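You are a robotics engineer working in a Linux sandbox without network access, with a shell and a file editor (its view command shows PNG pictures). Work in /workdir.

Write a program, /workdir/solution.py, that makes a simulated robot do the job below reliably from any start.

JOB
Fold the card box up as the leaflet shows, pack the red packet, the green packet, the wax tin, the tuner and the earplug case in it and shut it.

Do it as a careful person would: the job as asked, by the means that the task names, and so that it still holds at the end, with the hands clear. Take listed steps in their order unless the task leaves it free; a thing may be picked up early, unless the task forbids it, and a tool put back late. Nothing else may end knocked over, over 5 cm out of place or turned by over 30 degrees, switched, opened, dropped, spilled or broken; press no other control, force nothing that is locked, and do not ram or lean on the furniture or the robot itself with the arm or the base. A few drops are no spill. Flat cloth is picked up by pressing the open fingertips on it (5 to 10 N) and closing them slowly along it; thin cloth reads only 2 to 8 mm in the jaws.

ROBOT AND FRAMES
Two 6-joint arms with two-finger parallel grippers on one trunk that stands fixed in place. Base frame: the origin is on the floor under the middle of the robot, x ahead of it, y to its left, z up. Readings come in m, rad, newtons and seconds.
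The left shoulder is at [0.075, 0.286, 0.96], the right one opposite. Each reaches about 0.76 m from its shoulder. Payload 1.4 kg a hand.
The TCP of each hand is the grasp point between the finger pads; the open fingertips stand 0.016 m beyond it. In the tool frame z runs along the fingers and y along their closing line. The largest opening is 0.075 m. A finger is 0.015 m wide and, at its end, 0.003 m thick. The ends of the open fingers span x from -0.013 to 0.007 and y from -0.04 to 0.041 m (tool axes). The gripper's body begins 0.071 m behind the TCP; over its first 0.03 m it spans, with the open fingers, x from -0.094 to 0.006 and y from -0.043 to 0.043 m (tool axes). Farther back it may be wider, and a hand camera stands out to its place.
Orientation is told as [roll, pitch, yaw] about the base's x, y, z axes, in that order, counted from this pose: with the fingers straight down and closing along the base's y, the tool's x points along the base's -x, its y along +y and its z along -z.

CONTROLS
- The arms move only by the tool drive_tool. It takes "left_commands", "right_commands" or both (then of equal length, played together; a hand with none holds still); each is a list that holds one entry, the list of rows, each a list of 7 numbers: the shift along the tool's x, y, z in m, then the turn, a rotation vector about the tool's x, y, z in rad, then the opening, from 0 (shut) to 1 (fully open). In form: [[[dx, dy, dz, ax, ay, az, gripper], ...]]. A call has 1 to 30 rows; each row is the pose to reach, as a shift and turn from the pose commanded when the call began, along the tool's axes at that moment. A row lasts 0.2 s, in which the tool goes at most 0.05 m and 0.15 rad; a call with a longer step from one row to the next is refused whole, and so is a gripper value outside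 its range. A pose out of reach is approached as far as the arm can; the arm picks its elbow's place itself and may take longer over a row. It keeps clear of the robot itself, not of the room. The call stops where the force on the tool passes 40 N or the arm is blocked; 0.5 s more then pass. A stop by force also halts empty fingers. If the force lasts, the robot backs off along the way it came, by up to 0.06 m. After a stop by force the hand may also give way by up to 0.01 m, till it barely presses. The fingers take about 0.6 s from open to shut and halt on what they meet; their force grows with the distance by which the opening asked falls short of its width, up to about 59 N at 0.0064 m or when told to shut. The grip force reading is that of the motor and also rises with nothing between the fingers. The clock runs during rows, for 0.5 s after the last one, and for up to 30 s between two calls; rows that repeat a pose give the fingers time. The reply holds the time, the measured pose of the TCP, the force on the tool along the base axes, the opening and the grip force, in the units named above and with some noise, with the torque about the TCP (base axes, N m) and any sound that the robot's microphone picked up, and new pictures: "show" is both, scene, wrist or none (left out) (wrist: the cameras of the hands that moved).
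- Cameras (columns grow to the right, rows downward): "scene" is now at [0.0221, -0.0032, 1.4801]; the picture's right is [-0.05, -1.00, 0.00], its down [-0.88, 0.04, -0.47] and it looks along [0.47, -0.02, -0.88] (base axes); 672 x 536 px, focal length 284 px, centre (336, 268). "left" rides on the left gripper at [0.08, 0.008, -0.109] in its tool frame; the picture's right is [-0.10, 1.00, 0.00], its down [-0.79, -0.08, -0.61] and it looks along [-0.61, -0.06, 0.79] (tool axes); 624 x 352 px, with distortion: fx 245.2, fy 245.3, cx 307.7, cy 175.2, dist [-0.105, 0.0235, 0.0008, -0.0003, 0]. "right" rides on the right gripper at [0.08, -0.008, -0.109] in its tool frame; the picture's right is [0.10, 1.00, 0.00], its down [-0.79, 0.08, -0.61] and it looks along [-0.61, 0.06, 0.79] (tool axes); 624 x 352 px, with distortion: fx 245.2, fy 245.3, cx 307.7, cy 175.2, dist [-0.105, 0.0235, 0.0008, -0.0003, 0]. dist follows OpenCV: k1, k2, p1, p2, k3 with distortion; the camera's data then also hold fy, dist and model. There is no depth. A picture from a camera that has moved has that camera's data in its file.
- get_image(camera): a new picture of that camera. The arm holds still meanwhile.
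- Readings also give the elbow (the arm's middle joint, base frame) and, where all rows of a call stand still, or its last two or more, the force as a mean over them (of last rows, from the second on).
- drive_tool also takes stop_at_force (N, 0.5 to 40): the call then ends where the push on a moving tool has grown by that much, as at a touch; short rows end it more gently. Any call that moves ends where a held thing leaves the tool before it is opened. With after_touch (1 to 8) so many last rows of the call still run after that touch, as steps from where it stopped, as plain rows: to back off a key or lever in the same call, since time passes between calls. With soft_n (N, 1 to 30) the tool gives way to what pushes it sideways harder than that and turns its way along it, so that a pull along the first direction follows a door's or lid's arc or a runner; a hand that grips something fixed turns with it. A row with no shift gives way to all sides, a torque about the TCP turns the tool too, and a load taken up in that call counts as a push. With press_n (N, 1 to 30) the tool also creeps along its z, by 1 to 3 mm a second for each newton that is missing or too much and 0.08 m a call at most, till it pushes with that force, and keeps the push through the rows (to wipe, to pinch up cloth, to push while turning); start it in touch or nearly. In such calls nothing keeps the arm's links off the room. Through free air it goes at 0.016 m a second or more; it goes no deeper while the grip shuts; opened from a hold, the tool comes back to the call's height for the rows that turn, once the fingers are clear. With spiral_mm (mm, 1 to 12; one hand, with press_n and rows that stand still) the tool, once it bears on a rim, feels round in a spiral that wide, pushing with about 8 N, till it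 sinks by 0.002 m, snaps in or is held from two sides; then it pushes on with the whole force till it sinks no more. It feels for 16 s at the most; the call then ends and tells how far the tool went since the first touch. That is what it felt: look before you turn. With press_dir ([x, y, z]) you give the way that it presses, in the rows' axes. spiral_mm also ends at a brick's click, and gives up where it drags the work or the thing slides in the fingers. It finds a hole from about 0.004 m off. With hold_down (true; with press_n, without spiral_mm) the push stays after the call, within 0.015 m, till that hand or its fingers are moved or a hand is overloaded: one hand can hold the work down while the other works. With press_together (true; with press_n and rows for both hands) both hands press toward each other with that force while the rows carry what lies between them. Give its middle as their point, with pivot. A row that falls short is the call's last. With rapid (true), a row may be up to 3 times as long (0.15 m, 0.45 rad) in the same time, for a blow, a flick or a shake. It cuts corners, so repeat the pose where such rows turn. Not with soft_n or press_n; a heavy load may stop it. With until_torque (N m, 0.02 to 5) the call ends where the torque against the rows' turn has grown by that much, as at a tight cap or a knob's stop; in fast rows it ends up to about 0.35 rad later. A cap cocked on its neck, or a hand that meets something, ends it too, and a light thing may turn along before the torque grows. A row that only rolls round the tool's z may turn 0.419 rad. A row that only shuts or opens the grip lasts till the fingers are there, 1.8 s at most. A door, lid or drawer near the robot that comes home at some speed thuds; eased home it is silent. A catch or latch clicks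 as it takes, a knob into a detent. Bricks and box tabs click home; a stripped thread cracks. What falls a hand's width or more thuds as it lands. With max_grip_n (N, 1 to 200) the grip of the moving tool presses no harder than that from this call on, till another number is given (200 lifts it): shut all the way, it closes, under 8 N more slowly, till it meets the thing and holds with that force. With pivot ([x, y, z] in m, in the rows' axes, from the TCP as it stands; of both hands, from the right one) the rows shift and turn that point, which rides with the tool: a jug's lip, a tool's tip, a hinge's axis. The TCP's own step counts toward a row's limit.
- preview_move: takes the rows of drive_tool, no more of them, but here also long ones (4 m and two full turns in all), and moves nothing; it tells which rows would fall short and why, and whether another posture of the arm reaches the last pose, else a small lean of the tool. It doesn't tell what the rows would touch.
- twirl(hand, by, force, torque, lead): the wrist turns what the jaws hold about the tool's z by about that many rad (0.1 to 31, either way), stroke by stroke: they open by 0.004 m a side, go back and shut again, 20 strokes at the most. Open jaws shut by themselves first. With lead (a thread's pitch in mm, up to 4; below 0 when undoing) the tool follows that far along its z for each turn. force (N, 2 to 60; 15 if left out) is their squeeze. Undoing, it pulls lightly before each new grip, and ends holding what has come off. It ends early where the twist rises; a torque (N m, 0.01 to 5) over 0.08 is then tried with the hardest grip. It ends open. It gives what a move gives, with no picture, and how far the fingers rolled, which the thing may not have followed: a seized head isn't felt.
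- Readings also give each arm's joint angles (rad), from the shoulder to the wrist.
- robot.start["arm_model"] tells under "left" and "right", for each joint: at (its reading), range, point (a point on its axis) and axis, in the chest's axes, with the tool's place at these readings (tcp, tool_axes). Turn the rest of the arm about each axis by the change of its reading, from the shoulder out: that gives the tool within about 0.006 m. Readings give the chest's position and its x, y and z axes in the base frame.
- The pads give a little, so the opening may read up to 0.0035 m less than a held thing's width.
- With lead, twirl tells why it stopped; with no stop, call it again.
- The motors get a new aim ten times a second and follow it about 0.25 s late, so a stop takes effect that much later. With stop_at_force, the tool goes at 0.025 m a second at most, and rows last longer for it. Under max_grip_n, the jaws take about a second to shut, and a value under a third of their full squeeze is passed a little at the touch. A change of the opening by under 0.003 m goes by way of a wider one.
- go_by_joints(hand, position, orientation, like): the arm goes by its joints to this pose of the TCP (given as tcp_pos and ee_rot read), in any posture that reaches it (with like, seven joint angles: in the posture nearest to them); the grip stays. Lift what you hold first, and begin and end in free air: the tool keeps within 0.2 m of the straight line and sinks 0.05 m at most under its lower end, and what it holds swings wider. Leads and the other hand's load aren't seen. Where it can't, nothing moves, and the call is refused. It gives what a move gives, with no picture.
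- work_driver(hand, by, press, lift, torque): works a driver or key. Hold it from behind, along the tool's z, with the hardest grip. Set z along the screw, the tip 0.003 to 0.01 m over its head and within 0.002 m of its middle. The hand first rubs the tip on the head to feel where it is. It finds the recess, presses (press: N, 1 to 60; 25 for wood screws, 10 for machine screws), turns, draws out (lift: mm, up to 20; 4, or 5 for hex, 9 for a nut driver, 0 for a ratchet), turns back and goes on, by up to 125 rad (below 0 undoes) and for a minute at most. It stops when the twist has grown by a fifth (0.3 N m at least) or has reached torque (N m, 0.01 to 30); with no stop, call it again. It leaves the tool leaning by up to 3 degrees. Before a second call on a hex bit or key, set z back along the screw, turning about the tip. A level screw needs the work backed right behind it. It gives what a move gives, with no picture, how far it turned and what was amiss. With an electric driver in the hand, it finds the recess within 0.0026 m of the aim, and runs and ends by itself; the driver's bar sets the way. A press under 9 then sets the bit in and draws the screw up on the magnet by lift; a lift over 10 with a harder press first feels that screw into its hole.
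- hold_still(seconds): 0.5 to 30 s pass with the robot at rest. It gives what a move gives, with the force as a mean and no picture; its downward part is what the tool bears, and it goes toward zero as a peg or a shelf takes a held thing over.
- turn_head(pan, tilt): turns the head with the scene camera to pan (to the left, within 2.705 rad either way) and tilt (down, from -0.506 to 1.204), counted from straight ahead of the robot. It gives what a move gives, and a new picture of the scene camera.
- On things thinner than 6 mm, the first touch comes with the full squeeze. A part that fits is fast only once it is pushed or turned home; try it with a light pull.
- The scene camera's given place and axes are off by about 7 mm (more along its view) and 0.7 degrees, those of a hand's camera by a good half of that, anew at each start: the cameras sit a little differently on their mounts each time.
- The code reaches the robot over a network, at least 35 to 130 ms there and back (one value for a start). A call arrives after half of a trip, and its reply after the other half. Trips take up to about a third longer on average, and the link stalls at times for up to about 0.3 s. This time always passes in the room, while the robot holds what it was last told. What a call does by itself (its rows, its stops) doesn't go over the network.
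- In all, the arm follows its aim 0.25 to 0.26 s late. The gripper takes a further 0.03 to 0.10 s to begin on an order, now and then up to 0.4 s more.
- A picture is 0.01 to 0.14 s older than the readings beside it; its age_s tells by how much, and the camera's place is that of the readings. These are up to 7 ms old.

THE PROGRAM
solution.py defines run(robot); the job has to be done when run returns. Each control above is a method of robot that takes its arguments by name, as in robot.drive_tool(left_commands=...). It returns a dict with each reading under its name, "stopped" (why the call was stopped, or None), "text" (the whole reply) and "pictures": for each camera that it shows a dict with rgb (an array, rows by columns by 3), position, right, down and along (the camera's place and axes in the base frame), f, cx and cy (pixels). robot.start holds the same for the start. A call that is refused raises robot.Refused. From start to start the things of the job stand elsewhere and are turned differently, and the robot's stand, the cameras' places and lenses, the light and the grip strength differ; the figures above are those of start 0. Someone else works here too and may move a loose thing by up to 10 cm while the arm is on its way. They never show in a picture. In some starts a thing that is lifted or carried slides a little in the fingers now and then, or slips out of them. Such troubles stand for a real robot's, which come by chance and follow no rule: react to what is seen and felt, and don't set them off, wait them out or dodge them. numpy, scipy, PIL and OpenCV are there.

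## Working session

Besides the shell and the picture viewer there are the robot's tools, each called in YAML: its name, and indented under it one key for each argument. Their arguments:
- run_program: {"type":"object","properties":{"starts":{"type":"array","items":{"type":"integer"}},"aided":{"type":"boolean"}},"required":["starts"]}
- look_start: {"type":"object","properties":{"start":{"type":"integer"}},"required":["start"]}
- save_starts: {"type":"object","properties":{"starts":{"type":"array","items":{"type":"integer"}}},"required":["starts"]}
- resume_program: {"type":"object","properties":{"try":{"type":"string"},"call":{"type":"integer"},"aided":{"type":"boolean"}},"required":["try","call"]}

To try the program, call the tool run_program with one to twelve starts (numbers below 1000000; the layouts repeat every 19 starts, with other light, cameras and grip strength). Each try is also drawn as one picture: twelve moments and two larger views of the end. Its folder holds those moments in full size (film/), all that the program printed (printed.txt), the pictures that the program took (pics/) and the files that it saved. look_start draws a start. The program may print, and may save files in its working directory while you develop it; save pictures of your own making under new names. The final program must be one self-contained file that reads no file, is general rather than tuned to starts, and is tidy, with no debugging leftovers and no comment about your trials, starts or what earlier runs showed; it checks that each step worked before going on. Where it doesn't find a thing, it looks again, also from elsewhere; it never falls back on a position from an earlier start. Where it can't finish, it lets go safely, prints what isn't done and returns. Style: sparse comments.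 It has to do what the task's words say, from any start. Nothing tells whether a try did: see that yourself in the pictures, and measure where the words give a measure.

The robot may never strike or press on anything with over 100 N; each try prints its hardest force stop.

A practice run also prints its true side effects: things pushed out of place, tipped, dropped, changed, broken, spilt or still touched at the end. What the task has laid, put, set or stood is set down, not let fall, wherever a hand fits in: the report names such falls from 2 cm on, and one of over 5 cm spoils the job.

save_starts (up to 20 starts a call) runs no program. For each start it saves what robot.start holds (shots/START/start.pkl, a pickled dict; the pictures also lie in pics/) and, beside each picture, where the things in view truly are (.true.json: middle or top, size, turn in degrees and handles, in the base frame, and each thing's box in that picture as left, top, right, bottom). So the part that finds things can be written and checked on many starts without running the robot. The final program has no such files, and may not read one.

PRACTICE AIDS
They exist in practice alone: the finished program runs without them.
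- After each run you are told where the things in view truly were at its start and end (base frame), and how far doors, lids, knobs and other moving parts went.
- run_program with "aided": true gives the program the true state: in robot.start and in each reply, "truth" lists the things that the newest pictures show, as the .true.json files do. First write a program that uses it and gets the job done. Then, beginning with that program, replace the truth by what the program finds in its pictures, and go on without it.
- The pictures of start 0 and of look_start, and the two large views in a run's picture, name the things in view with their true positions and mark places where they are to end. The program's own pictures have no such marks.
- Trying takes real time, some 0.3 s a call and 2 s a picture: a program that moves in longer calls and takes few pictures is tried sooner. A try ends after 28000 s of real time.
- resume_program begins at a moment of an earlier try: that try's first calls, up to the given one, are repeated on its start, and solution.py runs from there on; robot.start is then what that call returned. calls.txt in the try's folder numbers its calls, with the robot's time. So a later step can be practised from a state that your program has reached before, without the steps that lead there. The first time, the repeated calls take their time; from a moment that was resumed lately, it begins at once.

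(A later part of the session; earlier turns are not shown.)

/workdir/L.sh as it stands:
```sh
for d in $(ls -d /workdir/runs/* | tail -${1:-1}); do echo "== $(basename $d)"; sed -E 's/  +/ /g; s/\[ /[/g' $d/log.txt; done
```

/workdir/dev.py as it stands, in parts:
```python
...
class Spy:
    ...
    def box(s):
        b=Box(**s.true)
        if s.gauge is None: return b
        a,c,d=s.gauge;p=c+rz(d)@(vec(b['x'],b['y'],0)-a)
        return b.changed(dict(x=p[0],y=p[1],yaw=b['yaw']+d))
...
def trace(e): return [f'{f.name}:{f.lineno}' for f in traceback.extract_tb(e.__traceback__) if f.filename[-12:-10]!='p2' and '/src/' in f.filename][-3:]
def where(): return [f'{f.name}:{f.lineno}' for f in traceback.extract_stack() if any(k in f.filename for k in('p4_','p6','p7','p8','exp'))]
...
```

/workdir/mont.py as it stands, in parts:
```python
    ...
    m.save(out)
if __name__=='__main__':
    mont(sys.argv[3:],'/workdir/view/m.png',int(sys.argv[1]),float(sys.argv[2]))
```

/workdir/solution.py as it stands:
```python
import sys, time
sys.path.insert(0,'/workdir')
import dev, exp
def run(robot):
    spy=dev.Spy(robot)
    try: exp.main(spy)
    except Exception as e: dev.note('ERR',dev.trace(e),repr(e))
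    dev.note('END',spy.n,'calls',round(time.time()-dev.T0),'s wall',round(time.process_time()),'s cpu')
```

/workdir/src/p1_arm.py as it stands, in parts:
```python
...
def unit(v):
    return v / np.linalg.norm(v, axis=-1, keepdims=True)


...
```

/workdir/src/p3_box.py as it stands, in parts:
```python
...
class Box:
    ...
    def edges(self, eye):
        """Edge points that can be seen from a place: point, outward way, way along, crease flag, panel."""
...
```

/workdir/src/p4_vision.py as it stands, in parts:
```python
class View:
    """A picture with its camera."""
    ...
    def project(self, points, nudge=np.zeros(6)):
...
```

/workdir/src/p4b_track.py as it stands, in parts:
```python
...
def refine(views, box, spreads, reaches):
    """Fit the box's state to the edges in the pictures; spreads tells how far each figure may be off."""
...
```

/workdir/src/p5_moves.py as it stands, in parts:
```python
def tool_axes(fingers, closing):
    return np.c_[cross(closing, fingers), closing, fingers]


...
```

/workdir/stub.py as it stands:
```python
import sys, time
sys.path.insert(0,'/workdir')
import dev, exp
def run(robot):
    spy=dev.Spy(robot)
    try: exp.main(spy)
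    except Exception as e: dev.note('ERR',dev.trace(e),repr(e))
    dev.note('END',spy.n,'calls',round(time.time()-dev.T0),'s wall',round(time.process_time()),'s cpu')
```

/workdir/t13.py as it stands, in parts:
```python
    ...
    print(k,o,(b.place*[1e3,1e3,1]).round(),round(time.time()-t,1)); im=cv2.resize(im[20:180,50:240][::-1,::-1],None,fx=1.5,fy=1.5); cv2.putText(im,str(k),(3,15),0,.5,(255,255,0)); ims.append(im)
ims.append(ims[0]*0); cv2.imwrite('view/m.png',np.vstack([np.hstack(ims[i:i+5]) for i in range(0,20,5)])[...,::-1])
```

run_program:
  starts: [2,16,10,1]
  aided: true

```text
start 2: the program ran to its end; ended at 92 s after 41 calls; force stops 0; side effects: none; picture: runs/076_start2/film.png
truly, at the start (base frame, m): card box middle [0.442, 0.12, 0.721], turned -112.0 degrees; red packet middle [0.474, -0.256, 0.734], turned 98.0 degrees; card box inside top [0.444, 0.119, 0.723], turned -112.0 degrees; green packet middle [0.461, -0.168, 0.734], turned 98.0 degrees; wax tin middle [0.544, -0.248, 0.734], turned 98.0 degrees; tuner middle [0.53, -0.159, 0.734], turned 98.0 degrees; earplug case middle [0.604, -0.193, 0.734], turned 98.0 degrees; card box right front ear middle [0.311, 0.049, 0.721], turned to -0.0 degrees (shut 90.0, open 0.0); card box front wall middle [0.355, 0.154, 0.721], turned to -0.0 degrees (shut 90.0, open 0.0); card box wall top middle [0.331, 0.164, 0.721], turned to -0.0 degrees (shut 90.0, open 0.0); card box inner wall middle [0.307, 0.173, 0.721], turned to 0.0 degrees (shut 90.0, open 0.0); card box right side middle [0.401, 0.014, 0.721], turned to 0.0 degrees (shut 90.0, open 0.0); card box right back ear middle [0.488, -0.02, 0.721], turned to 0.0 degrees (shut 90.0, open 0.0); card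 box left front ear middle [0.394, 0.261, 0.721], turned to -0.0 degrees (shut 90.0, open 0.0); card box back wall middle [0.53, 0.085, 0.721], turned to -0.0 degrees (shut 90.0, open 0.0); card box left side middle [0.484, 0.226, 0.721], turned to 0.0 degrees (shut 90.0, open 0.0)
truly, at the end (base frame, m): card box middle [0.442, 0.12, 0.721], turned -112.0 degrees; red packet middle [0.474, -0.256, 0.734], turned 98.0 degrees; card box inside top [0.444, 0.119, 0.723], turned -112.0 degrees; green packet middle [0.461, -0.168, 0.734], turned 98.0 degrees; wax tin middle [0.544, -0.248, 0.734], turned 98.0 degrees; tuner middle [0.53, -0.159, 0.734], turned 98.0 degrees; earplug case middle [0.604, -0.193, 0.734], turned 98.0 degrees; card box right back ear middle [0.488, -0.02, 0.721], turned to 0.0 degrees (shut 90.0, open 0.0); card box right side middle [0.401, 0.014, 0.721], turned to 0.0 degrees (shut 90.0, open 0.0); card box right lid wing middle [0.577, -0.045, 0.721], turned to 0.0 degrees (shut 90.0, open 0.0); card box back wall middle [0.53, 0.085, 0.721], turned to -0.0 degrees (shut 90.0, open 0.0); card box right front ear middle [0.311, 0.049, 0.721], turned to -0.0 degrees (shut 90.0, open 0.0); goods tray middle [0.537, -0.203, 0.726], turned 98.0 degrees; card box lid middle [0.613, 0.053, 0.721], turned to 0.0 degrees (shut 90.0, open 0.0); card box front wall middle [0.355, 0.154, 0.721], turned to -0.0 degrees (shut 90.0, open 0.0); card box wall top middle [0.331, 0.164, 0.721], turned to -0.0 degrees (shut 90.0, open 0.0)
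truly, parts that move: card box right front ear turns from 90 (shut) to 0 (open) degrees: -0 at the start, -0 to -0 on the way, -0 at the end; card box front wall turns from 90 (shut) to 0 (open) degrees: -0 at the start, -0 to -0 on the way, -0 at the end; card box wall top turns from 90 (shut) to 0 (open) degrees: -0 at the start, -0 to -0 on the way, -0 at the end; card box inner wall turns from 90 (shut) to 0 (open) degrees: 0 at the start, 0 to 0 on the way, 0 at the end; card box right side turns from 90 (shut) to 0 (open) degrees: 0 at the start, 0 to 0 on the way, 0 at the end; card box right back ear turns from 90 (shut) to 0 (open) degrees: 0 at the start, 0 to 0 on the way, 0 at the end; card box left front ear turns from 90 (shut) to 0 (open) degrees: -0 at the start, -0 to -0 on the way, -0 at the end; card box back wall turns from 90 (shut) to 0 (open) degrees: -0 at the start, -0 to -0 on the way, -0 at the end

start 16: the program ran to its end; ended at 1509 s after 526 calls; force stops 0; side effects: none; picture: runs/076_start16/film.png
truly, at the start (base frame, m): card box middle [0.463, 0.27, 0.721], turned 9.0 degrees; red packet middle [0.438, -0.123, 0.734], turned 15.0 degrees; card box inside top [0.463, 0.272, 0.723], turned 9.0 degrees; green packet middle [0.524, -0.101, 0.734], turned 15.0 degrees; wax tin middle [0.453, -0.192, 0.734], turned 15.0 degrees; tuner middle [0.54, -0.169, 0.734], turned 15.0 degrees; earplug case middle [0.514, -0.246, 0.734], turned 15.0 degrees; card box left front ear middle [0.365, 0.157, 0.721], turned to -0.0 degrees (shut 90.0, open 0.0); card box left side middle [0.35, 0.252, 0.721], turned to 0.0 degrees (shut 90.0, open 0.0); card box wall top middle [0.481, 0.151, 0.721], turned to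 -0.0 degrees (shut 90.0, open 0.0); card box inner wall middle [0.485, 0.126, 0.721], turned to 0.0 degrees (shut 90.0, open 0.0); card box front wall middle [0.477, 0.177, 0.721], turned to -0.0 degrees (shut 90.0, open 0.0); card box left back ear middle [0.336, 0.345, 0.721], turned to 0.0 degrees (shut 90.0, open 0.0); card box back wall middle [0.448, 0.363, 0.721], turned to -0.0 degrees (shut 90.0, open 0.0); card box right front ear middle [0.59, 0.192, 0.721], turned to -0.0 degrees (shut 90.0, open 0.0); card box right side middle [0.576, 0.287, 0.721], turned to 0.0 degrees (shut 90.0, open 0.0)
truly, at the end (base frame, m): card box middle [0.287, 0.156, 0.722], turned -58.0 degrees; red packet middle [0.438, -0.123, 0.734], turned 15.0 degrees; card box inside top [0.289, 0.157, 0.723], turned -58.0 degrees; green packet middle [0.524, -0.101, 0.734], turned 15.0 degrees; wax tin middle [0.453, -0.192, 0.734], turned 15.0 degrees; tuner middle [0.54, -0.169, 0.734], turned 15.0 degrees; earplug case middle [0.514, -0.246, 0.734], turned 15.0 degrees; card box left lid wing middle [0.398, 0.33, 0.738], turned to 85.3 degrees (shut 90.0, open 0.0); card box left back ear middle [0.312, 0.25, 0.745], turned to 83.3 degrees (shut 90.0, open 0.0); card box left side middle [0.238, 0.234, 0.744], turned to 88.6 degrees (shut 90.0, open 0.0); card box lid middle [0.442, 0.254, 0.722], turned to 0.0 degrees (shut 90.0, open 0.0); card box back wall middle [0.367, 0.206, 0.722], turned to -0.0 degrees (shut 90.0, open 0.0); card box lid flap middle [0.504, 0.292, 0.739], turned to 69.6 degrees (shut 90.0, open 0.0); goods tray middle [0.497, -0.18, 0.726], turned 15.0 degrees; card box right side middle [0.336, 0.078, 0.744], turned to 88.7 degrees (shut 90.0,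 open 0.0); card box wall top middle [0.229, 0.12, 0.767], turned to 81.9 degrees (shut 90.0, open 0.0)
truly, parts that move: card box left front ear turns from 90 (shut) to 0 (open) degrees: -0 at the start, -6.5 to 130.2 on the way, 89.6 at the end; card box left side turns from 90 (shut) to 0 (open) degrees: 0 at the start, 0 to 139 on the way, 88.6 at the end; card box wall top turns from 90 (shut) to 0 (open) degrees: -0 at the start, -0 to 114.1 on the way, 81.9 at the end; card box inner wall turns from 90 (shut) to 0 (open) degrees: 0 at the start, 0 to 110.5 on the way, 97.1 at the end; card box front wall turns from 90 (shut) to 0 (open) degrees: -0 at the start, -0.2 to 93.3 on the way, 89.4 at the end; card box left back ear turns from 90 (shut) to 0 (open) degrees: 0 at the start, -6.7 to 139.7 on the way, 83.3 at the end; card box back wall turns from 90 (shut) to 0 (open) degrees: -0 at the start, -1.5 to 2.6 on the way, -0 at the end; card box right front ear turns from 90 (shut) to 0 (open) degrees: -0 at the start, -6 to 121.8 on the way, 89.6 at the end

start 10: the program ran to its end; ended at 103 s after 48 calls; force stops 0; side effects: none; picture: runs/076_start10/film.png
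truly, at the start (base frame, m): card box middle [0.501, 0.121, 0.721], turned 4.0 degrees; red packet middle [0.498, -0.215, 0.734], turned 45.0 degrees; card box inside top [0.501, 0.122, 0.723], turned 4.0 degrees; green packet middle [0.561, -0.152, 0.734], turned 45.0 degrees; wax tin middle [0.546, -0.266, 0.734], turned 45.0 degrees; tuner middle [0.61, -0.202, 0.734], turned 45.0 degrees; earplug case middle [0.626, -0.282, 0.734], turned 45.0 degrees; card box left side middle [0.387, 0.113, 0.721], turned to 0.0 degrees (shut 90.0, open 0.0); card box left front ear middle [0.394, 0.016, 0.721], turned to -0.0 degrees (shut 90.0, open 0.0); card box left back ear middle [0.381, 0.206, 0.721], turned to 0.0 degrees (shut 90.0, open 0.0); card box front wall middle [0.507, 0.027, 0.721], turned to -0.0 degrees (shut 90.0, open 0.0); card box wall top middle [0.509, 0.001, 0.721], turned to -0.0 degrees (shut 90.0, open 0.0); card box back wall middle [0.495, 0.215, 0.721], turned to -0.0 degrees (shut 90.0, open 0.0); card box inner wall middle [0.511, -0.025, 0.721], turned to 0.0 degrees (shut 90.0, open 0.0); card box left lid wing middle [0.385, 0.299, 0.721], turned to 0.0 degrees (shut 90.0, open 0.0); card box lid middle [0.489, 0.303, 0.721], turned to 0.0 degrees (shut 90.0, open 0.0)
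truly, at the end (base frame, m): card box middle [0.392, 0.397, 0.722], turned -68.0 degrees; red packet middle [0.498, -0.215, 0.734], turned 45.0 degrees; card box inside top [0.394, 0.398, 0.723], turned -68.0 degrees; green packet middle [0.561, -0.152, 0.734], turned 45.0 degrees; wax tin middle [0.546, -0.266, 0.734], turned 45.0 degrees; tuner middle [0.61, -0.202, 0.734], turned 45.0 degrees; earplug case middle [0.626, -0.282, 0.734], turned 45.0 degrees; card box left front ear middle [0.26, 0.466, 0.722], turned to 0.0 degrees (shut 90.0, open 0.0); card box left side middle [0.349, 0.503, 0.722], turned to 0.0 degrees (shut 90.0, open 0.0); card box front wall middle [0.305, 0.361, 0.722], turned to 0.0 degrees (shut 90.0, open 0.0); card box wall top middle [0.281, 0.352, 0.722], turned to -0.0 degrees (shut 90.0, open 0.0); card box inner wall middle [0.258, 0.342, 0.722], turned to -0.0 degrees (shut 90.0, open 0.0); card box left back ear middle [0.436, 0.538, 0.722], turned to 0.1 degrees (shut 90.0, open 0.0); card box back wall middle [0.48, 0.432, 0.722], turned to -0.0 degrees (shut 90.0, open 0.0); card box right front ear middle [0.346, 0.255, 0.722], turned to 0.0 degrees (shut 90.0, open 0.0); card box right side middle [0.435, 0.291, 0.722], turned to -0.0 degrees (shut 90.0, open 0.0)
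truly, parts that move: card box left side turns from 90 (shut) to 0 (open) degrees: 0 at the start, 0 to 0 on the way, 0 at the end; card box left front ear turns from 90 (shut) to 0 (open) degrees: -0 at the start, -0 to -0 on the way, 0 at the end; card box left back ear turns from 90 (shut) to 0 (open) degrees: 0 at the start, 0 to 0.1 on the way, 0.1 at the end; card box front wall turns from 90 (shut) to 0 (open) degrees: -0 at the start, -0 to -0 on the way, 0 at the end; card box wall top turns from 90 (shut) to 0 (open) degrees: -0 at the start, -0 to -0 on the way, -0 at the end; card box back wall turns from 90 (shut) to 0 (open) degrees: -0 at the start, -0 to -0 on the way, -0 at the end; card box inner wall turns from 90 (shut) to 0 (open) degrees: 0 at the start, 0 to 0 on the way, -0 at the end; card box left lid wing turns from 90 (shut) to 0 (open) degrees: 0 at the start, 0 to 0 on the way, 0 at the end

start 1: the program ran to its end; ended at 1308 s after 512 calls; force stops 0; side effects: none; picture: runs/076_start1/film.png
truly, at the start (base frame, m): card box middle [0.341, 0.06, 0.721], turned -71.0 degrees; red packet middle [0.331, -0.21, 0.734], turned 15.0 degrees; card box inside top [0.343, 0.061, 0.723], turned -71.0 degrees; green packet middle [0.417, -0.188, 0.734], turned 15.0 degrees; wax tin middle [0.347, -0.278, 0.734], turned 15.0 degrees; tuner middle [0.434, -0.256, 0.734], turned 15.0 degrees; earplug case middle [0.407, -0.333, 0.734], turned 15.0 degrees; card box front wall middle [0.252, 0.03, 0.721], turned to -0.0 degrees (shut 90.0, open 0.0); card box wall top middle [0.228, 0.021, 0.721], turned to -0.0 degrees (shut 90.0, open 0.0); card box inner wall middle [0.204, 0.013, 0.721], turned to 0.0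 degrees (shut 90.0, open 0.0); card box right front ear middle [0.287, -0.079, 0.721], turned to -0.0 degrees (shut 90.0, open 0.0); card box right side middle [0.378, -0.048, 0.721], turned to 0.0 degrees (shut 90.0, open 0.0); card box left front ear middle [0.213, 0.137, 0.721], turned to -0.0 degrees (shut 90.0, open 0.0); card box left side middle [0.305, 0.168, 0.721], turned to 0.0 degrees (shut 90.0, open 0.0); goods tray middle [0.39, -0.267, 0.726], turned 15.0 degrees; card box back wall middle [0.431, 0.091, 0.721], turned to -0.0 degrees (shut 90.0, open 0.0)
truly, at the end (base frame, m): red packet middle [0.331, -0.21, 0.734], turned 15.0 degrees; card box inside top [0.316, 0.137, 0.723], turned -3.0 degrees; green packet middle [0.417, -0.188, 0.734], turned 15.0 degrees; wax tin middle [0.347, -0.278, 0.734], turned 15.0 degrees; tuner middle [0.434, -0.256, 0.734], turned 15.0 degrees; goods tray middle [0.39, -0.267, 0.726], turned 15.0 degrees; card box wall top middle [0.313, 0.067, 0.767], turned to 81.7 degrees (shut 90.0, open 0.0); card box back wall middle [0.32, 0.208, 0.744], turned to 88.9 degrees (shut 90.0, open 0.0); card box front wall middle [0.313, 0.064, 0.744], turned to 89.4 degrees (shut 90.0, open 0.0); card box inner wall middle [0.313, 0.071, 0.745], turned to 97.3 degrees (shut 90.0, open 0.0); card box lid flap middle [0.313, 0.075, 0.742], turned to 86.0 degrees (shut 90.0, open 0.0); card box lid middle [0.317, 0.142, 0.763], turned to 93.9 degrees (shut 90.0, open 0.0); card box left lid wing middle [0.229, 0.144, 0.746], turned to 87.6 degrees (shut 90.0, open 0.0); card box left side middle [0.225, 0.14, 0.744], turned to 89.7 degrees (shut 90.0, open 0.0); card box right side middle [0.408, 0.131, 0.744], turned to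 89.7 degrees (shut 90.0, open 0.0); orange t-shirt middle [0.648, 0.572, 0.755], its own corners (two of the hem, then the upper outer ends) [[0.653, 0.653, 0.722], [0.671, 0.577, 0.721], [0.55, 0.556, 0.721], [0.721, 0.633, 0.723]], the middle of its top edge [0.595, 0.48, 0.722], 17% lying open
truly, parts that move: card box front wall turns from 90 (shut) to 0 (open) degrees: -0 at the start, -0.3 to 93.4 on the way, 89.4 at the end; card box wall top turns from 90 (shut) to 0 (open) degrees: -0 at the start, -0 to 110.9 on the way, 81.7 at the end; card box inner wall turns from 90 (shut) to 0 (open) degrees: 0 at the start, 0 to 109.8 on the way, 97.3 at the end; card box right front ear turns from 90 (shut) to 0 (open) degrees: -0 at the start, -6.4 to 125.2 on the way, 89.6 at the end; card box right side turns from 90 (shut) to 0 (open) degrees: 0 at the start, -0.1 to 138.9 on the way, 89.7 at the end; card box left front ear turns from 90 (shut) to 0 (open) degrees: -0 at the start, -5.9 to 128.8 on the way, 89.6 at the end; card box left side turns from 90 (shut) to 0 (open) degrees: 0 at the start, 0 to 138.6 on the way, 89.7 at the end; card box back wall turns from 90 (shut) to 0 (open) degrees: -0 at the start, -1.5 to 91.3 on the way, 88.9 at the end
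bending the top of the front wall: a move fell short
bending the top of the front wall: a move fell short
bending the top of the front wall: a move fell short
folding the right wing: stopped in row 23 (left hand): the arm was blocked; the commanded pose is now the measured one
```

```bash
cd /workdir; sh L.sh 4 | cut -c1-200
```

```text
== 076_start1
flat 0.83 [352.9 54.4 -71.6] 2.87
cal left 11 0.81 off [0.5 -0.5 0. -0.4 0.5 1.9] base [13.6 -3.2 0.9] sag [1.7 2. 8.7 12. 10.4] cam [2.4 -4.9 4.9]
cal left 11 0.78 off [0.5 -0.4 -0. -0.3 0.5 1.9] base [13.5 -3.2 0.7] sag [1.6 2. 8.6 11.8 12.2] cam [2.4 -4.9 4.8]
flat 0.86 [353. 54.3 -71.5] 2.87
plan 1.41
flat 0.84 [355. 185.8 -95.4] 0.46
cal right 11 0.86 off [-0.8 0.4 0.1 0.9 -1.7 1.6] base [13.3 -6.6 1.8] sag [1. 1.3 6.3 8.7 9.4] cam [1.8 -1.9 -2.2]
cal right 11 0.83 off [-0.8 0.5 0.1 0.9 -1.7 1.6] base [13.2 -6.6 2.1] sag [1. 1.3 6.4 8.9 9.4] cam [1.8 -1.8 -2.2]
flat 0.84 [355. 185.8 -95.4] 0.46
@58 left side
 lift 55.0 41
 > x=343 y=192 yaw=-95 ls=23
@74 left side
 bent 138.6
 > ls=83
@85 right side
 > y=272 yaw=-111
 lift 55.0 41
 > rs=23
@110 right side
 bent 138.9
 > rs=83
@121 right front ear
 > y=198 yaw=9
 swung 125.2
 > rfe=74 rs=80 ?rfe74
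@138 left front ear
 swung 128.8
 > lfe=77 ls=79 ?lfe77
@146 bending the top of the front wall
TROUBLE a move fell short ['curl_front:245', 'bring:198', 'slide_box:175']
 > 
@157 bending the top of the front wall
TROUBLE a move fell short ['curl_front:245', 'bring:198', 'slide_box:175']
 > 
@168 bending the top of the front wall
TROUBLE a move fell short ['curl_front:245', 'bring:198', 'slide_box:175']
 > 
@179 bending the top of the front wall
 > x=379 y=314 yaw=-12
 lift 55.0 44
 > top=12 inner=7 ?top12 ?inner7
@202 bending the top of the front wall
 curled 110.9 18.6
 > top=61 ?top61 ?inner8
@215 locking the front wall
 lift 55.0 43
 > front=23 top=65 inner=9 ?front23 ?top65
@231 locking the front wall
 > x=356 y=170 yaw=-19
 held y=190 front=83 top=77 inner=14 rfe=89 rs=92 lfe=89 ls=86
 squeezed 8.9 y=178 front=90 top=70 inner=110 ls=90
 > top=81 inner=98
@276 flap
 > x=403 y=128 yaw=12
 lift 55.0 33
 > flap=23
@300 flap
 bent 82.5
 > flap=41
@310 flap
 bent 119.0
 > flap=70
@321 right wing
 > x=546 y=236 yaw=91
 lift 55.0 33
 > rw=23 !y+3
@344 right wing
 bent 83.2
 > rw=42
@354 right wing
TROUBLE stopped in row 23 (left hand): the arm was blocked; the commanded pose ['<lambda>:413', 'fold_wing:332', 'fold_flap:153']
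 > x=554 y=212 yaw=97 rw=74
@368 right wing
 bent 149.3
 > rw=89
@379 left wing
 > x=568 y=205 yaw=71
 lift 55.0 33
 > lw=23
@402 left wing
 bent 83.4
 > lw=42
@412 left wing
 bent 144.5
 > y=212 rs=90 lw=86
@423 right back ear
 > x=443 y=187 yaw=1
 > x=298 y=175 yaw=-67
 swung 169.1
 > rbe=102
@447 left back ear
 swung 170.6
 > lbe=103
@455 back
 > x=323 y=150 yaw=-6
 > y=143 back=23
@478 back
 up 90.0 8.5
 > y=134 yaw=-2 back=44
@491 shut
 pushed back=91 lid=65 flap=115
 > x=316 rbe=92 lbe=92 lid=94 flap=86
END 512 calls 1090 s wall 17 s cpu
== 076_start10
flat 0.84 [516.9 122.5 3.5] 7.04
cal left 11 0.9 off [0.2 0.3 0.2 0.6 -0.5 -1.5] base [22.4 5.7 2.3] sag [0.9 1.5 9.6 11.5 13.6] cam [5. -0.3 -2.7]
cal left 11 0.89 off [0.2 0.3 0.2 0.6 -0.5 -1.5] base [22.4 5.7 2.1] sag [0.9 1.5 9.5 11.5 13.3] cam [5. -0.3 -2.8]
flat 0.87 [516.9 122.4 3.5] 7.04
plan 12.0
flat 0.8 [513.5 242.1 -21.5] 4.2
plan 4.11
flat 0.77 [461.1 291.4 -43.1] 2.28
plan 2.46
ERR ['prepare:7', 'lay_blank:103', 'find_flat:65'] Failure('finding the blank')
END 48 calls 134 s wall 6 s cpu
== 076_start16
flat 0.84 [470.4 272.6 8.9] 6.16
cal left 11 0.96 off [0.1 -0.2 0.6 -5. 1.2 7.1] base [-10.5 6. 3.2] sag [2.1 1.5 5.3 11. 13.5] cam [-5.8 2.3 7.9]
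cal left 11 0.93 off [0.1 -0.2 0.7 -5. 1.2 7.1] base [-10.4 5.9 3.2] sag [2.1 1.5 5.1 10.9 13.6] cam [-5.8 2.3 7.8]
flat 0.85 [470.4 272.6 8.9] 6.16
plan 3.4
flat 0.84 [330.2 297.4 -22.1] 3.66
plan 3.23
flat 0.8 [303.1 260.9 -30.6] 3.84
plan 2.71
flat 0.82 [340.4 221.6 -66.4] 1.72
plan 1.3
flat 0.8 [319.6 150. -101.6] 0.64
cal right 8 0.95 off [-0.3 0.5 -0.5 -3.4 -0. 0.2] base [-7.8 2.1 4.5] sag [0.8 1.6 5.5 9.4 5.7] cam [2.2 2.4 -3.4]
cal right 11 0.92 off [-0.3 0.6 -0.6 -3.4 0. 0.2] base [-7.9 1.8 4.9] sag [0.7 1.3 4.6 9.9 9. ] cam [2.3 2.3 -3.4]
flat 0.8 [319.6 150.1 -101.6] 0.64
@77 left side
 lift 55.0 20
 > x=310 y=146 yaw=-101 ls=14
@96 left side
 lift 55.0 40
 > ls=32
@112 left side
 bent 139.0
 > ls=83
@123 right side
 > x=355 y=271 yaw=-112
 lift 43.75 33
 > rs=18 ?rs18
@145 right side
 bent 82.5
 > rs=41
@155 right side
 bent 138.7
 > rs=83
@166 right front ear
 > x=343 y=188 yaw=9
 swung 121.8
 > rfe=72 rs=80 ?rfe72
@183 left front ear
 swung 130.1
 > lfe=77 ls=78 ?lfe77
@191 bending the top of the front wall
 > x=380 y=304 yaw=-12
 lift 55.0 45
 > top=12 inner=7 ?top12 ?inner7
@217 bending the top of the front wall
 curled 114.1 18.3
 > top=67 inner=10 ?top67 ?inner10
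@230 locking the front wall
 lift 55.0 42
 > front=23 ?front23 ?top67
@246 locking the front wall
 > x=354 y=161 yaw=-20
 held y=178 lfe=89 ls=86 top=80 inner=14 front=82 rfe=89 rs=92
 squeezed 9.4 ls=90 top=70 inner=110 front=90 rbe=-3
 > y=171 top=81 inner=98 ?front89 ?top81 ?inner98
@288 flap
 > x=408 y=118 yaw=12
 lift 55.0 33
 > flap=22
@311 flap
 bent 83.4
 > flap=42
@321 flap
 bent 119.2
 > x=420 flap=71
@332 right wing
 > x=552 y=227 yaw=91
 lift 55.0 33
 > rw=24
@355 right wing
 bent 83.7
 > rw=42
@365 right wing
 bent 149.6
 > y=234 rw=90
@376 left wing
 > x=574 y=204 yaw=71
 lift 55.0 33
 > lw=23
@401 left wing
 bent 82.9
 > lw=41
@411 left wing
 bent 144.2
 > y=216 lw=86 rbe=1
@422 right back ear
 > x=444 y=188 yaw=1
 > x=305 y=166 yaw=-67
 swung 159.6
 > rs=89 rbe=96 ?rbe96
@446 left back ear
 swung 116.4
 > yaw=-63 lbe=67
@454 left back ear
 swung 124.1
 > x=297 y=158 lbe=73
@462 left back ear
 swung 124.1
 > x=289 yaw=-59
@470 left back ear
 > x=300 y=165 yaw=-68
 swung 125.3
 > x=293 yaw=-65
@486 left back ear
 swung 139.7
 > x=284 yaw=-62 lbe=83
@494 left back ear
 swung 123.1
 > yaw=-58
@502 left back ear
 > x=299 yaw=-68
 swung 128.2
 > y=158 yaw=-62
@518 left back ear
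 swung 125.7
 > x=287 yaw=-58
ERR ['fold_up:424', 'fold:413', 'achieve:38'] Failure('folding the left back ear')
END 526 calls 1214 s wall 19 s cpu
== 076_start2
flat 0.84 [435.9 121.2 -112.1] 2.2
cal left 8 1.2 off [0.6 -0.7 0.5 -8.5 -0.6 3.7] base [-37.9 12.1 5.6] sag [1.5 2.3 7.6 12.1 15. ] cam [-1.9 1.8 6.7]
cal left 11 1.28 off [0.6 -0.5 0.4 -8.4 -0.5 3.7] base [-38.3 11.5 5. ] sag [1.5 2. 7.9 13. 11.2] cam [-1.2 2.1 6.4]
flat 0.84 [436. 121.1 -112.1] 2.2
plan 2.88
unreachable (10, 32, array([468. , 7.2, 725.6]), array([35.7, 67. , 58.4, 43.1, 90. , 0. ]))
flat 0.84 [436. 121.1 -112. ] 2.2
plan 2.88
unreachable (10, 32, array([468.1, 7.2, 725.6]), array([35.6, 67. , 58.4, 43.1, 90. , 0. ]))
flat 0.84 [436. 121.1 -112. ] 2.2
plan 2.87
unreachable (10, 32, array([468. , 7.2, 725.6]), array([35.7, 67. , 58.4, 43.1, 90. , 0. ]))
flat 0.84 [435.9 121.1 -112.1] 2.2
plan 2.89
unreachable (0, 20, array([450. , -52.9, 750.4]), array([42.1, 64.8, 57.2, 41.1, 89.8, -0.2]))
ERR ['prepare:7', 'lay_blank:103', 'find_flat:55'] Trouble('the left hand cannot reach')
END 41 calls 77 s wall 6 s cpu
```

```bash
cd /workdir && cat > T.sh <<'E'
awk -v a=$2 -v b=$3 '$1>=a && $1<=b' /workdir/runs/$1/trace.txt | cut -c1-${4:-260}
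E
sh T.sh 076_start1 147 147 400; sh T.sh 076_start1 180 183;  sh T.sh 076_start1 357 358; sh T.sh 076_start1 372 372; sh T.sh 076_start1 416 416; echo; sh T.sh 076_start1 440 451; sh T.sh 076_start16 439 458
```

```text
147 slide_box:175 l(-102,-1,75) e(0,0,0) F(-0,0,1) g30.0/0  left hand out of reach, approached as far as the arm can: row 14 (row 14: the arm would meet the robot's body; short by 0.013 m and 0.0 rad)
180 slide_box:175 l(-100,-2,63) e(1,-2,2) F(-1,0,2) g30.6/0 
181 grasp:124 l(-95,-3,23) e(-0,-3,2) F(-1,0,0) g2.2/55 
182 slide_box:178 l(-32,136,23) e(3,-1,1) F(1,-3,2) g2.2/55 x=379 y=314 yaw=-12
183 let_go:142 l(-105,1,58) e(0,1,-3) F(0,-1,-2) g25.0/0 
357 grasp:124 l(98,192,13) e(1,-2,3) F(0,-0,1) g2.2/56 rw=41
358 fold_flap:153 l(75,191,13) e(0,0,0) F(-2,-4,-1) g2.2/55 lbe=2 rw=146 the left forearm leant on something, up to 12 N stopped in row 23 (left hand): the arm was blocked; the commanded pose is now the measured one
372 fold_flap:153 l(74,195,10) e(-1,-0,1) F(3,2,1) g2.1/55 rw=149
416 fold_flap:153 l(-72,189,23) e(2,-6,14) F(-4,3,4) g2.2/55 x=577 y=213 rs=90 back=3 lw=144 z=10 tilt=5 the left forearm leant on something, up to 7 N

440 swing_ear:235 l(76,108,22) e(3,1,4) F(2,4,-1) g75.0/0 
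441 swing_ear:236 l(48,75,8) e(8,12,34) F(0,2,18) g65.0/0 rbe=167
443 swing_ear:240 l(55,104,72) e(1,-1,-4) F(0,-0,-1) g36.5/0 rbe=102
444 watch:45 l(-243,85,165) e(-0,1,-0) F(-0,1,-0) g74.9/0 
448 swing_ear:235 l(-71,107,24) e(2,-0,6) F(-2,-0,2) g74.9/0 
449 swing_ear:236 l(-51,78,7) e(18,20,25) F(-0,3,19) g65.5/0 lbe=169
451 swing_ear:240 l(-52,104,72) e(1,-1,-4) F(-2,-0,-2) g36.7/0 lbe=103
439 swing_ear:235 l(73,109,23) e(-0,1,5) F(-1,1,1) g74.7/0 
440 swing_ear:236 l(46,75,11) e(6,12,38) F(1,2,16) g65.6/0 rs=89 rbe=158
442 swing_ear:240 l(51,103,73) e(-2,-2,-3) F(0,-0,-0) g36.5/0 rbe=96
443 watch:45 l(-243,87,165) e(0,4,0) F(1,1,1) g75.0/0 
447 swing_ear:235 l(-71,111,22) e(2,4,4) F(-2,-2,2) g75.0/0 
448 swing_ear:236 l(-53,84,9) e(17,25,27) F(1,4,15) g64.2/0 yaw=-64 lbe=117
450 swing_ear:240 l(-55,107,72) e(-2,2,-3) F(3,4,-2) g36.5/0 lbe=67 flap=70
451 watch:45 l(-248,84,165) e(-2,2,-0) F(-0,1,0) g74.8/0 
455 swing_ear:235 l(-73,112,23) e(-1,5,5) F(-1,-1,1) g74.8/0 
456 swing_ear:236 l(-54,84,9) e(18,26,25) F(1,6,16) g66.7/0 lbe=124
458 swing_ear:240 l(-56,105,74) e(-3,0,-2) F(-0,-0,-1) g35.9/0 x=297 y=158 yaw=-61 lbe=73
```

```bash
cd /workdir && cat > t14.py <<'E'
from dev import *
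def ear(pin,to,rad,slope,d=(0,0),L=52):
    a=np.radians(to); pin=vec(*pin,3); f=vec(91.5-rad*np.sin(a),68.5+rad*np.cos(a),3); span=f-pin; span+=slope*np.linalg.norm(span)*UP; c=unit(span); R=tool_axes(unit(c*c[2]-UP),-c)
    P=np.array([pin+span+R[:,0]*x+c*(3+.2*h)-R[:,2]*h for h in np.arange(0,60,1.) for x in np.linspace(-7-.85*h,6,9)])+[*d,0]
    q=P-[91.5,68.5,0]; r=np.hypot(q[:,0],q[:,1]); ok=(P[:,2]<45)&(r<L-np.maximum(0,P[:,2]-33)*1.7)
    th=np.degrees(np.arctan2(-q[:,0],q[:,1])%(2*np.pi)+np.arcsin(1.5/np.maximum(r,1.5))); i=np.where(ok,th,0).argmax(); return f'{th[i]:.0f}@{r[i]:.0f}/{np.linalg.norm(span):.0f}'
for args in (((36,110),109,38,.14),((36,110),121,38,.14),((35,92),130,40,.42),((35,92),136,40,.45),((35,92),140,40,.5),((32,96),112,40,.45)):
    print(args,[ear(*args,d=d) for d in ((0,0),(0,4),(0,-3),(3,0),(-3,0))])
E
python3 t14.py
```

```text
((36, 110), 109, 38, 0.14) ['173@6/58', '158@2/58', '176@9/58', '206@5/58', '148@7/58']
((36, 110), 121, 38, 0.14) ['189@12/66', '193@8/66', '187@15/66', '202@13/66', '175@13/66']
((35, 92), 130, 40, 0.42) ['146@19/60', '138@16/60', '151@22/60', '154@18/60', '139@21/60']
((35, 92), 136, 40, 0.45) ['153@22/65', '148@19/65', '156@25/65', '160@21/65', '147@24/65']
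((35, 92), 140, 40, 0.5) ['155@27/70', '150@23/70', '157@30/70', '161@26/70', '149@28/70']
((32, 96), 112, 40, 0.45) ['118@33/53', '113@44/53', '123@34/53', '121@30/53', '116@49/53']
```

```bash
cd /workdir && sed -i 's/^for args in .*/for args in (((36,110),116,40,.45),((36,108),119,40,.45),((35,92),139,40,.45)):/' t14.py && python3 t14.py; cat > lk.py <<'E'
from dev import *
def load(f):
    D=pickle.load(open(f,'rb')); V=[]
    for d in D['views']:
        v=View({**d['meta'],'rgb':cv2.imdecode(d['png'],1)}); v.eye,v.axes=d['eye'],d['axes']; v.hidden=np.unpackbits(d['hidden']).reshape(v.light.shape).astype(np.float32); V.append(v)
    return D,V
def tile(V,box,draw=True,H=300):
    o=[]
    for k,v in enumerate(V):
        P=box.edges(v.eye)[0]; px=v.project(P); lo=np.maximum(px.min(0)-8,0).astype(int); hi=np.minimum(px.max(0)+8,v.light.shape[::-1]).astype(int)
        im=v.rgb.copy(); im[v.hidden>0]*=vec(.6,.6,1.5); im=im[lo[1]:hi[1],lo[0]:hi[0]]; W=(330,480,560)[k]*H//300; s=min(H/im.shape[0],W/im.shape[1])
        im=cv2.warpAffine((im*170/np.percentile(im,90)).clip(0,255).astype(np.uint8),np.array([[s,0,0],[0,s,0.]]),(W,H),flags=cv2.INTER_CUBIC)
        if draw:
            for p in (px-lo)*s: cv2.circle(im,tuple(np.int32(np.round(p))),0,(0,255,0))
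        o.append(im)
    return np.hstack(o)
def show(tiles): cv2.imwrite('view/m.png',np.vstack(tiles)[...,::-1])
if __name__=='__main__':
    import sys
    T=[]
    for f in sys.argv[1:]:
        D,V=load(f); T.append(tile(V,refine(V[:1],Box(**D['true']),{'x':.01,'y':.01,'yaw':3},(4,3,2))))
    show(T)
E
ls runs/076_start1/look* | sed 's/.*look//;s/.pkl//' | tr '\n' ' '; d=runs/076_start1; python3 lk.py $d/look074.pkl $d/look231.pkl $d/look379.pkl $d/look491.pkl
```

```text
((36, 110), 116, 40, 0.45) ['125@23/68', '119@32/68', '131@25/68', '130@21/68', '122@36/68']
((36, 108), 119, 40, 0.45) ['130@23/68', '122@32/68', '135@25/68', '135@21/68', '126@26/68']
((35, 92), 139, 40, 0.45) ['157@24/68', '152@20/68', '159@26/68', '164@22/68', '151@25/68']
074 085 093 110 121 130 138 146 157 168 179 187 202 215 231 239 276 284 300 310 321 329 344 354 368 379 387 402 412 423 431 439 447 455 464 478 491 512 
```

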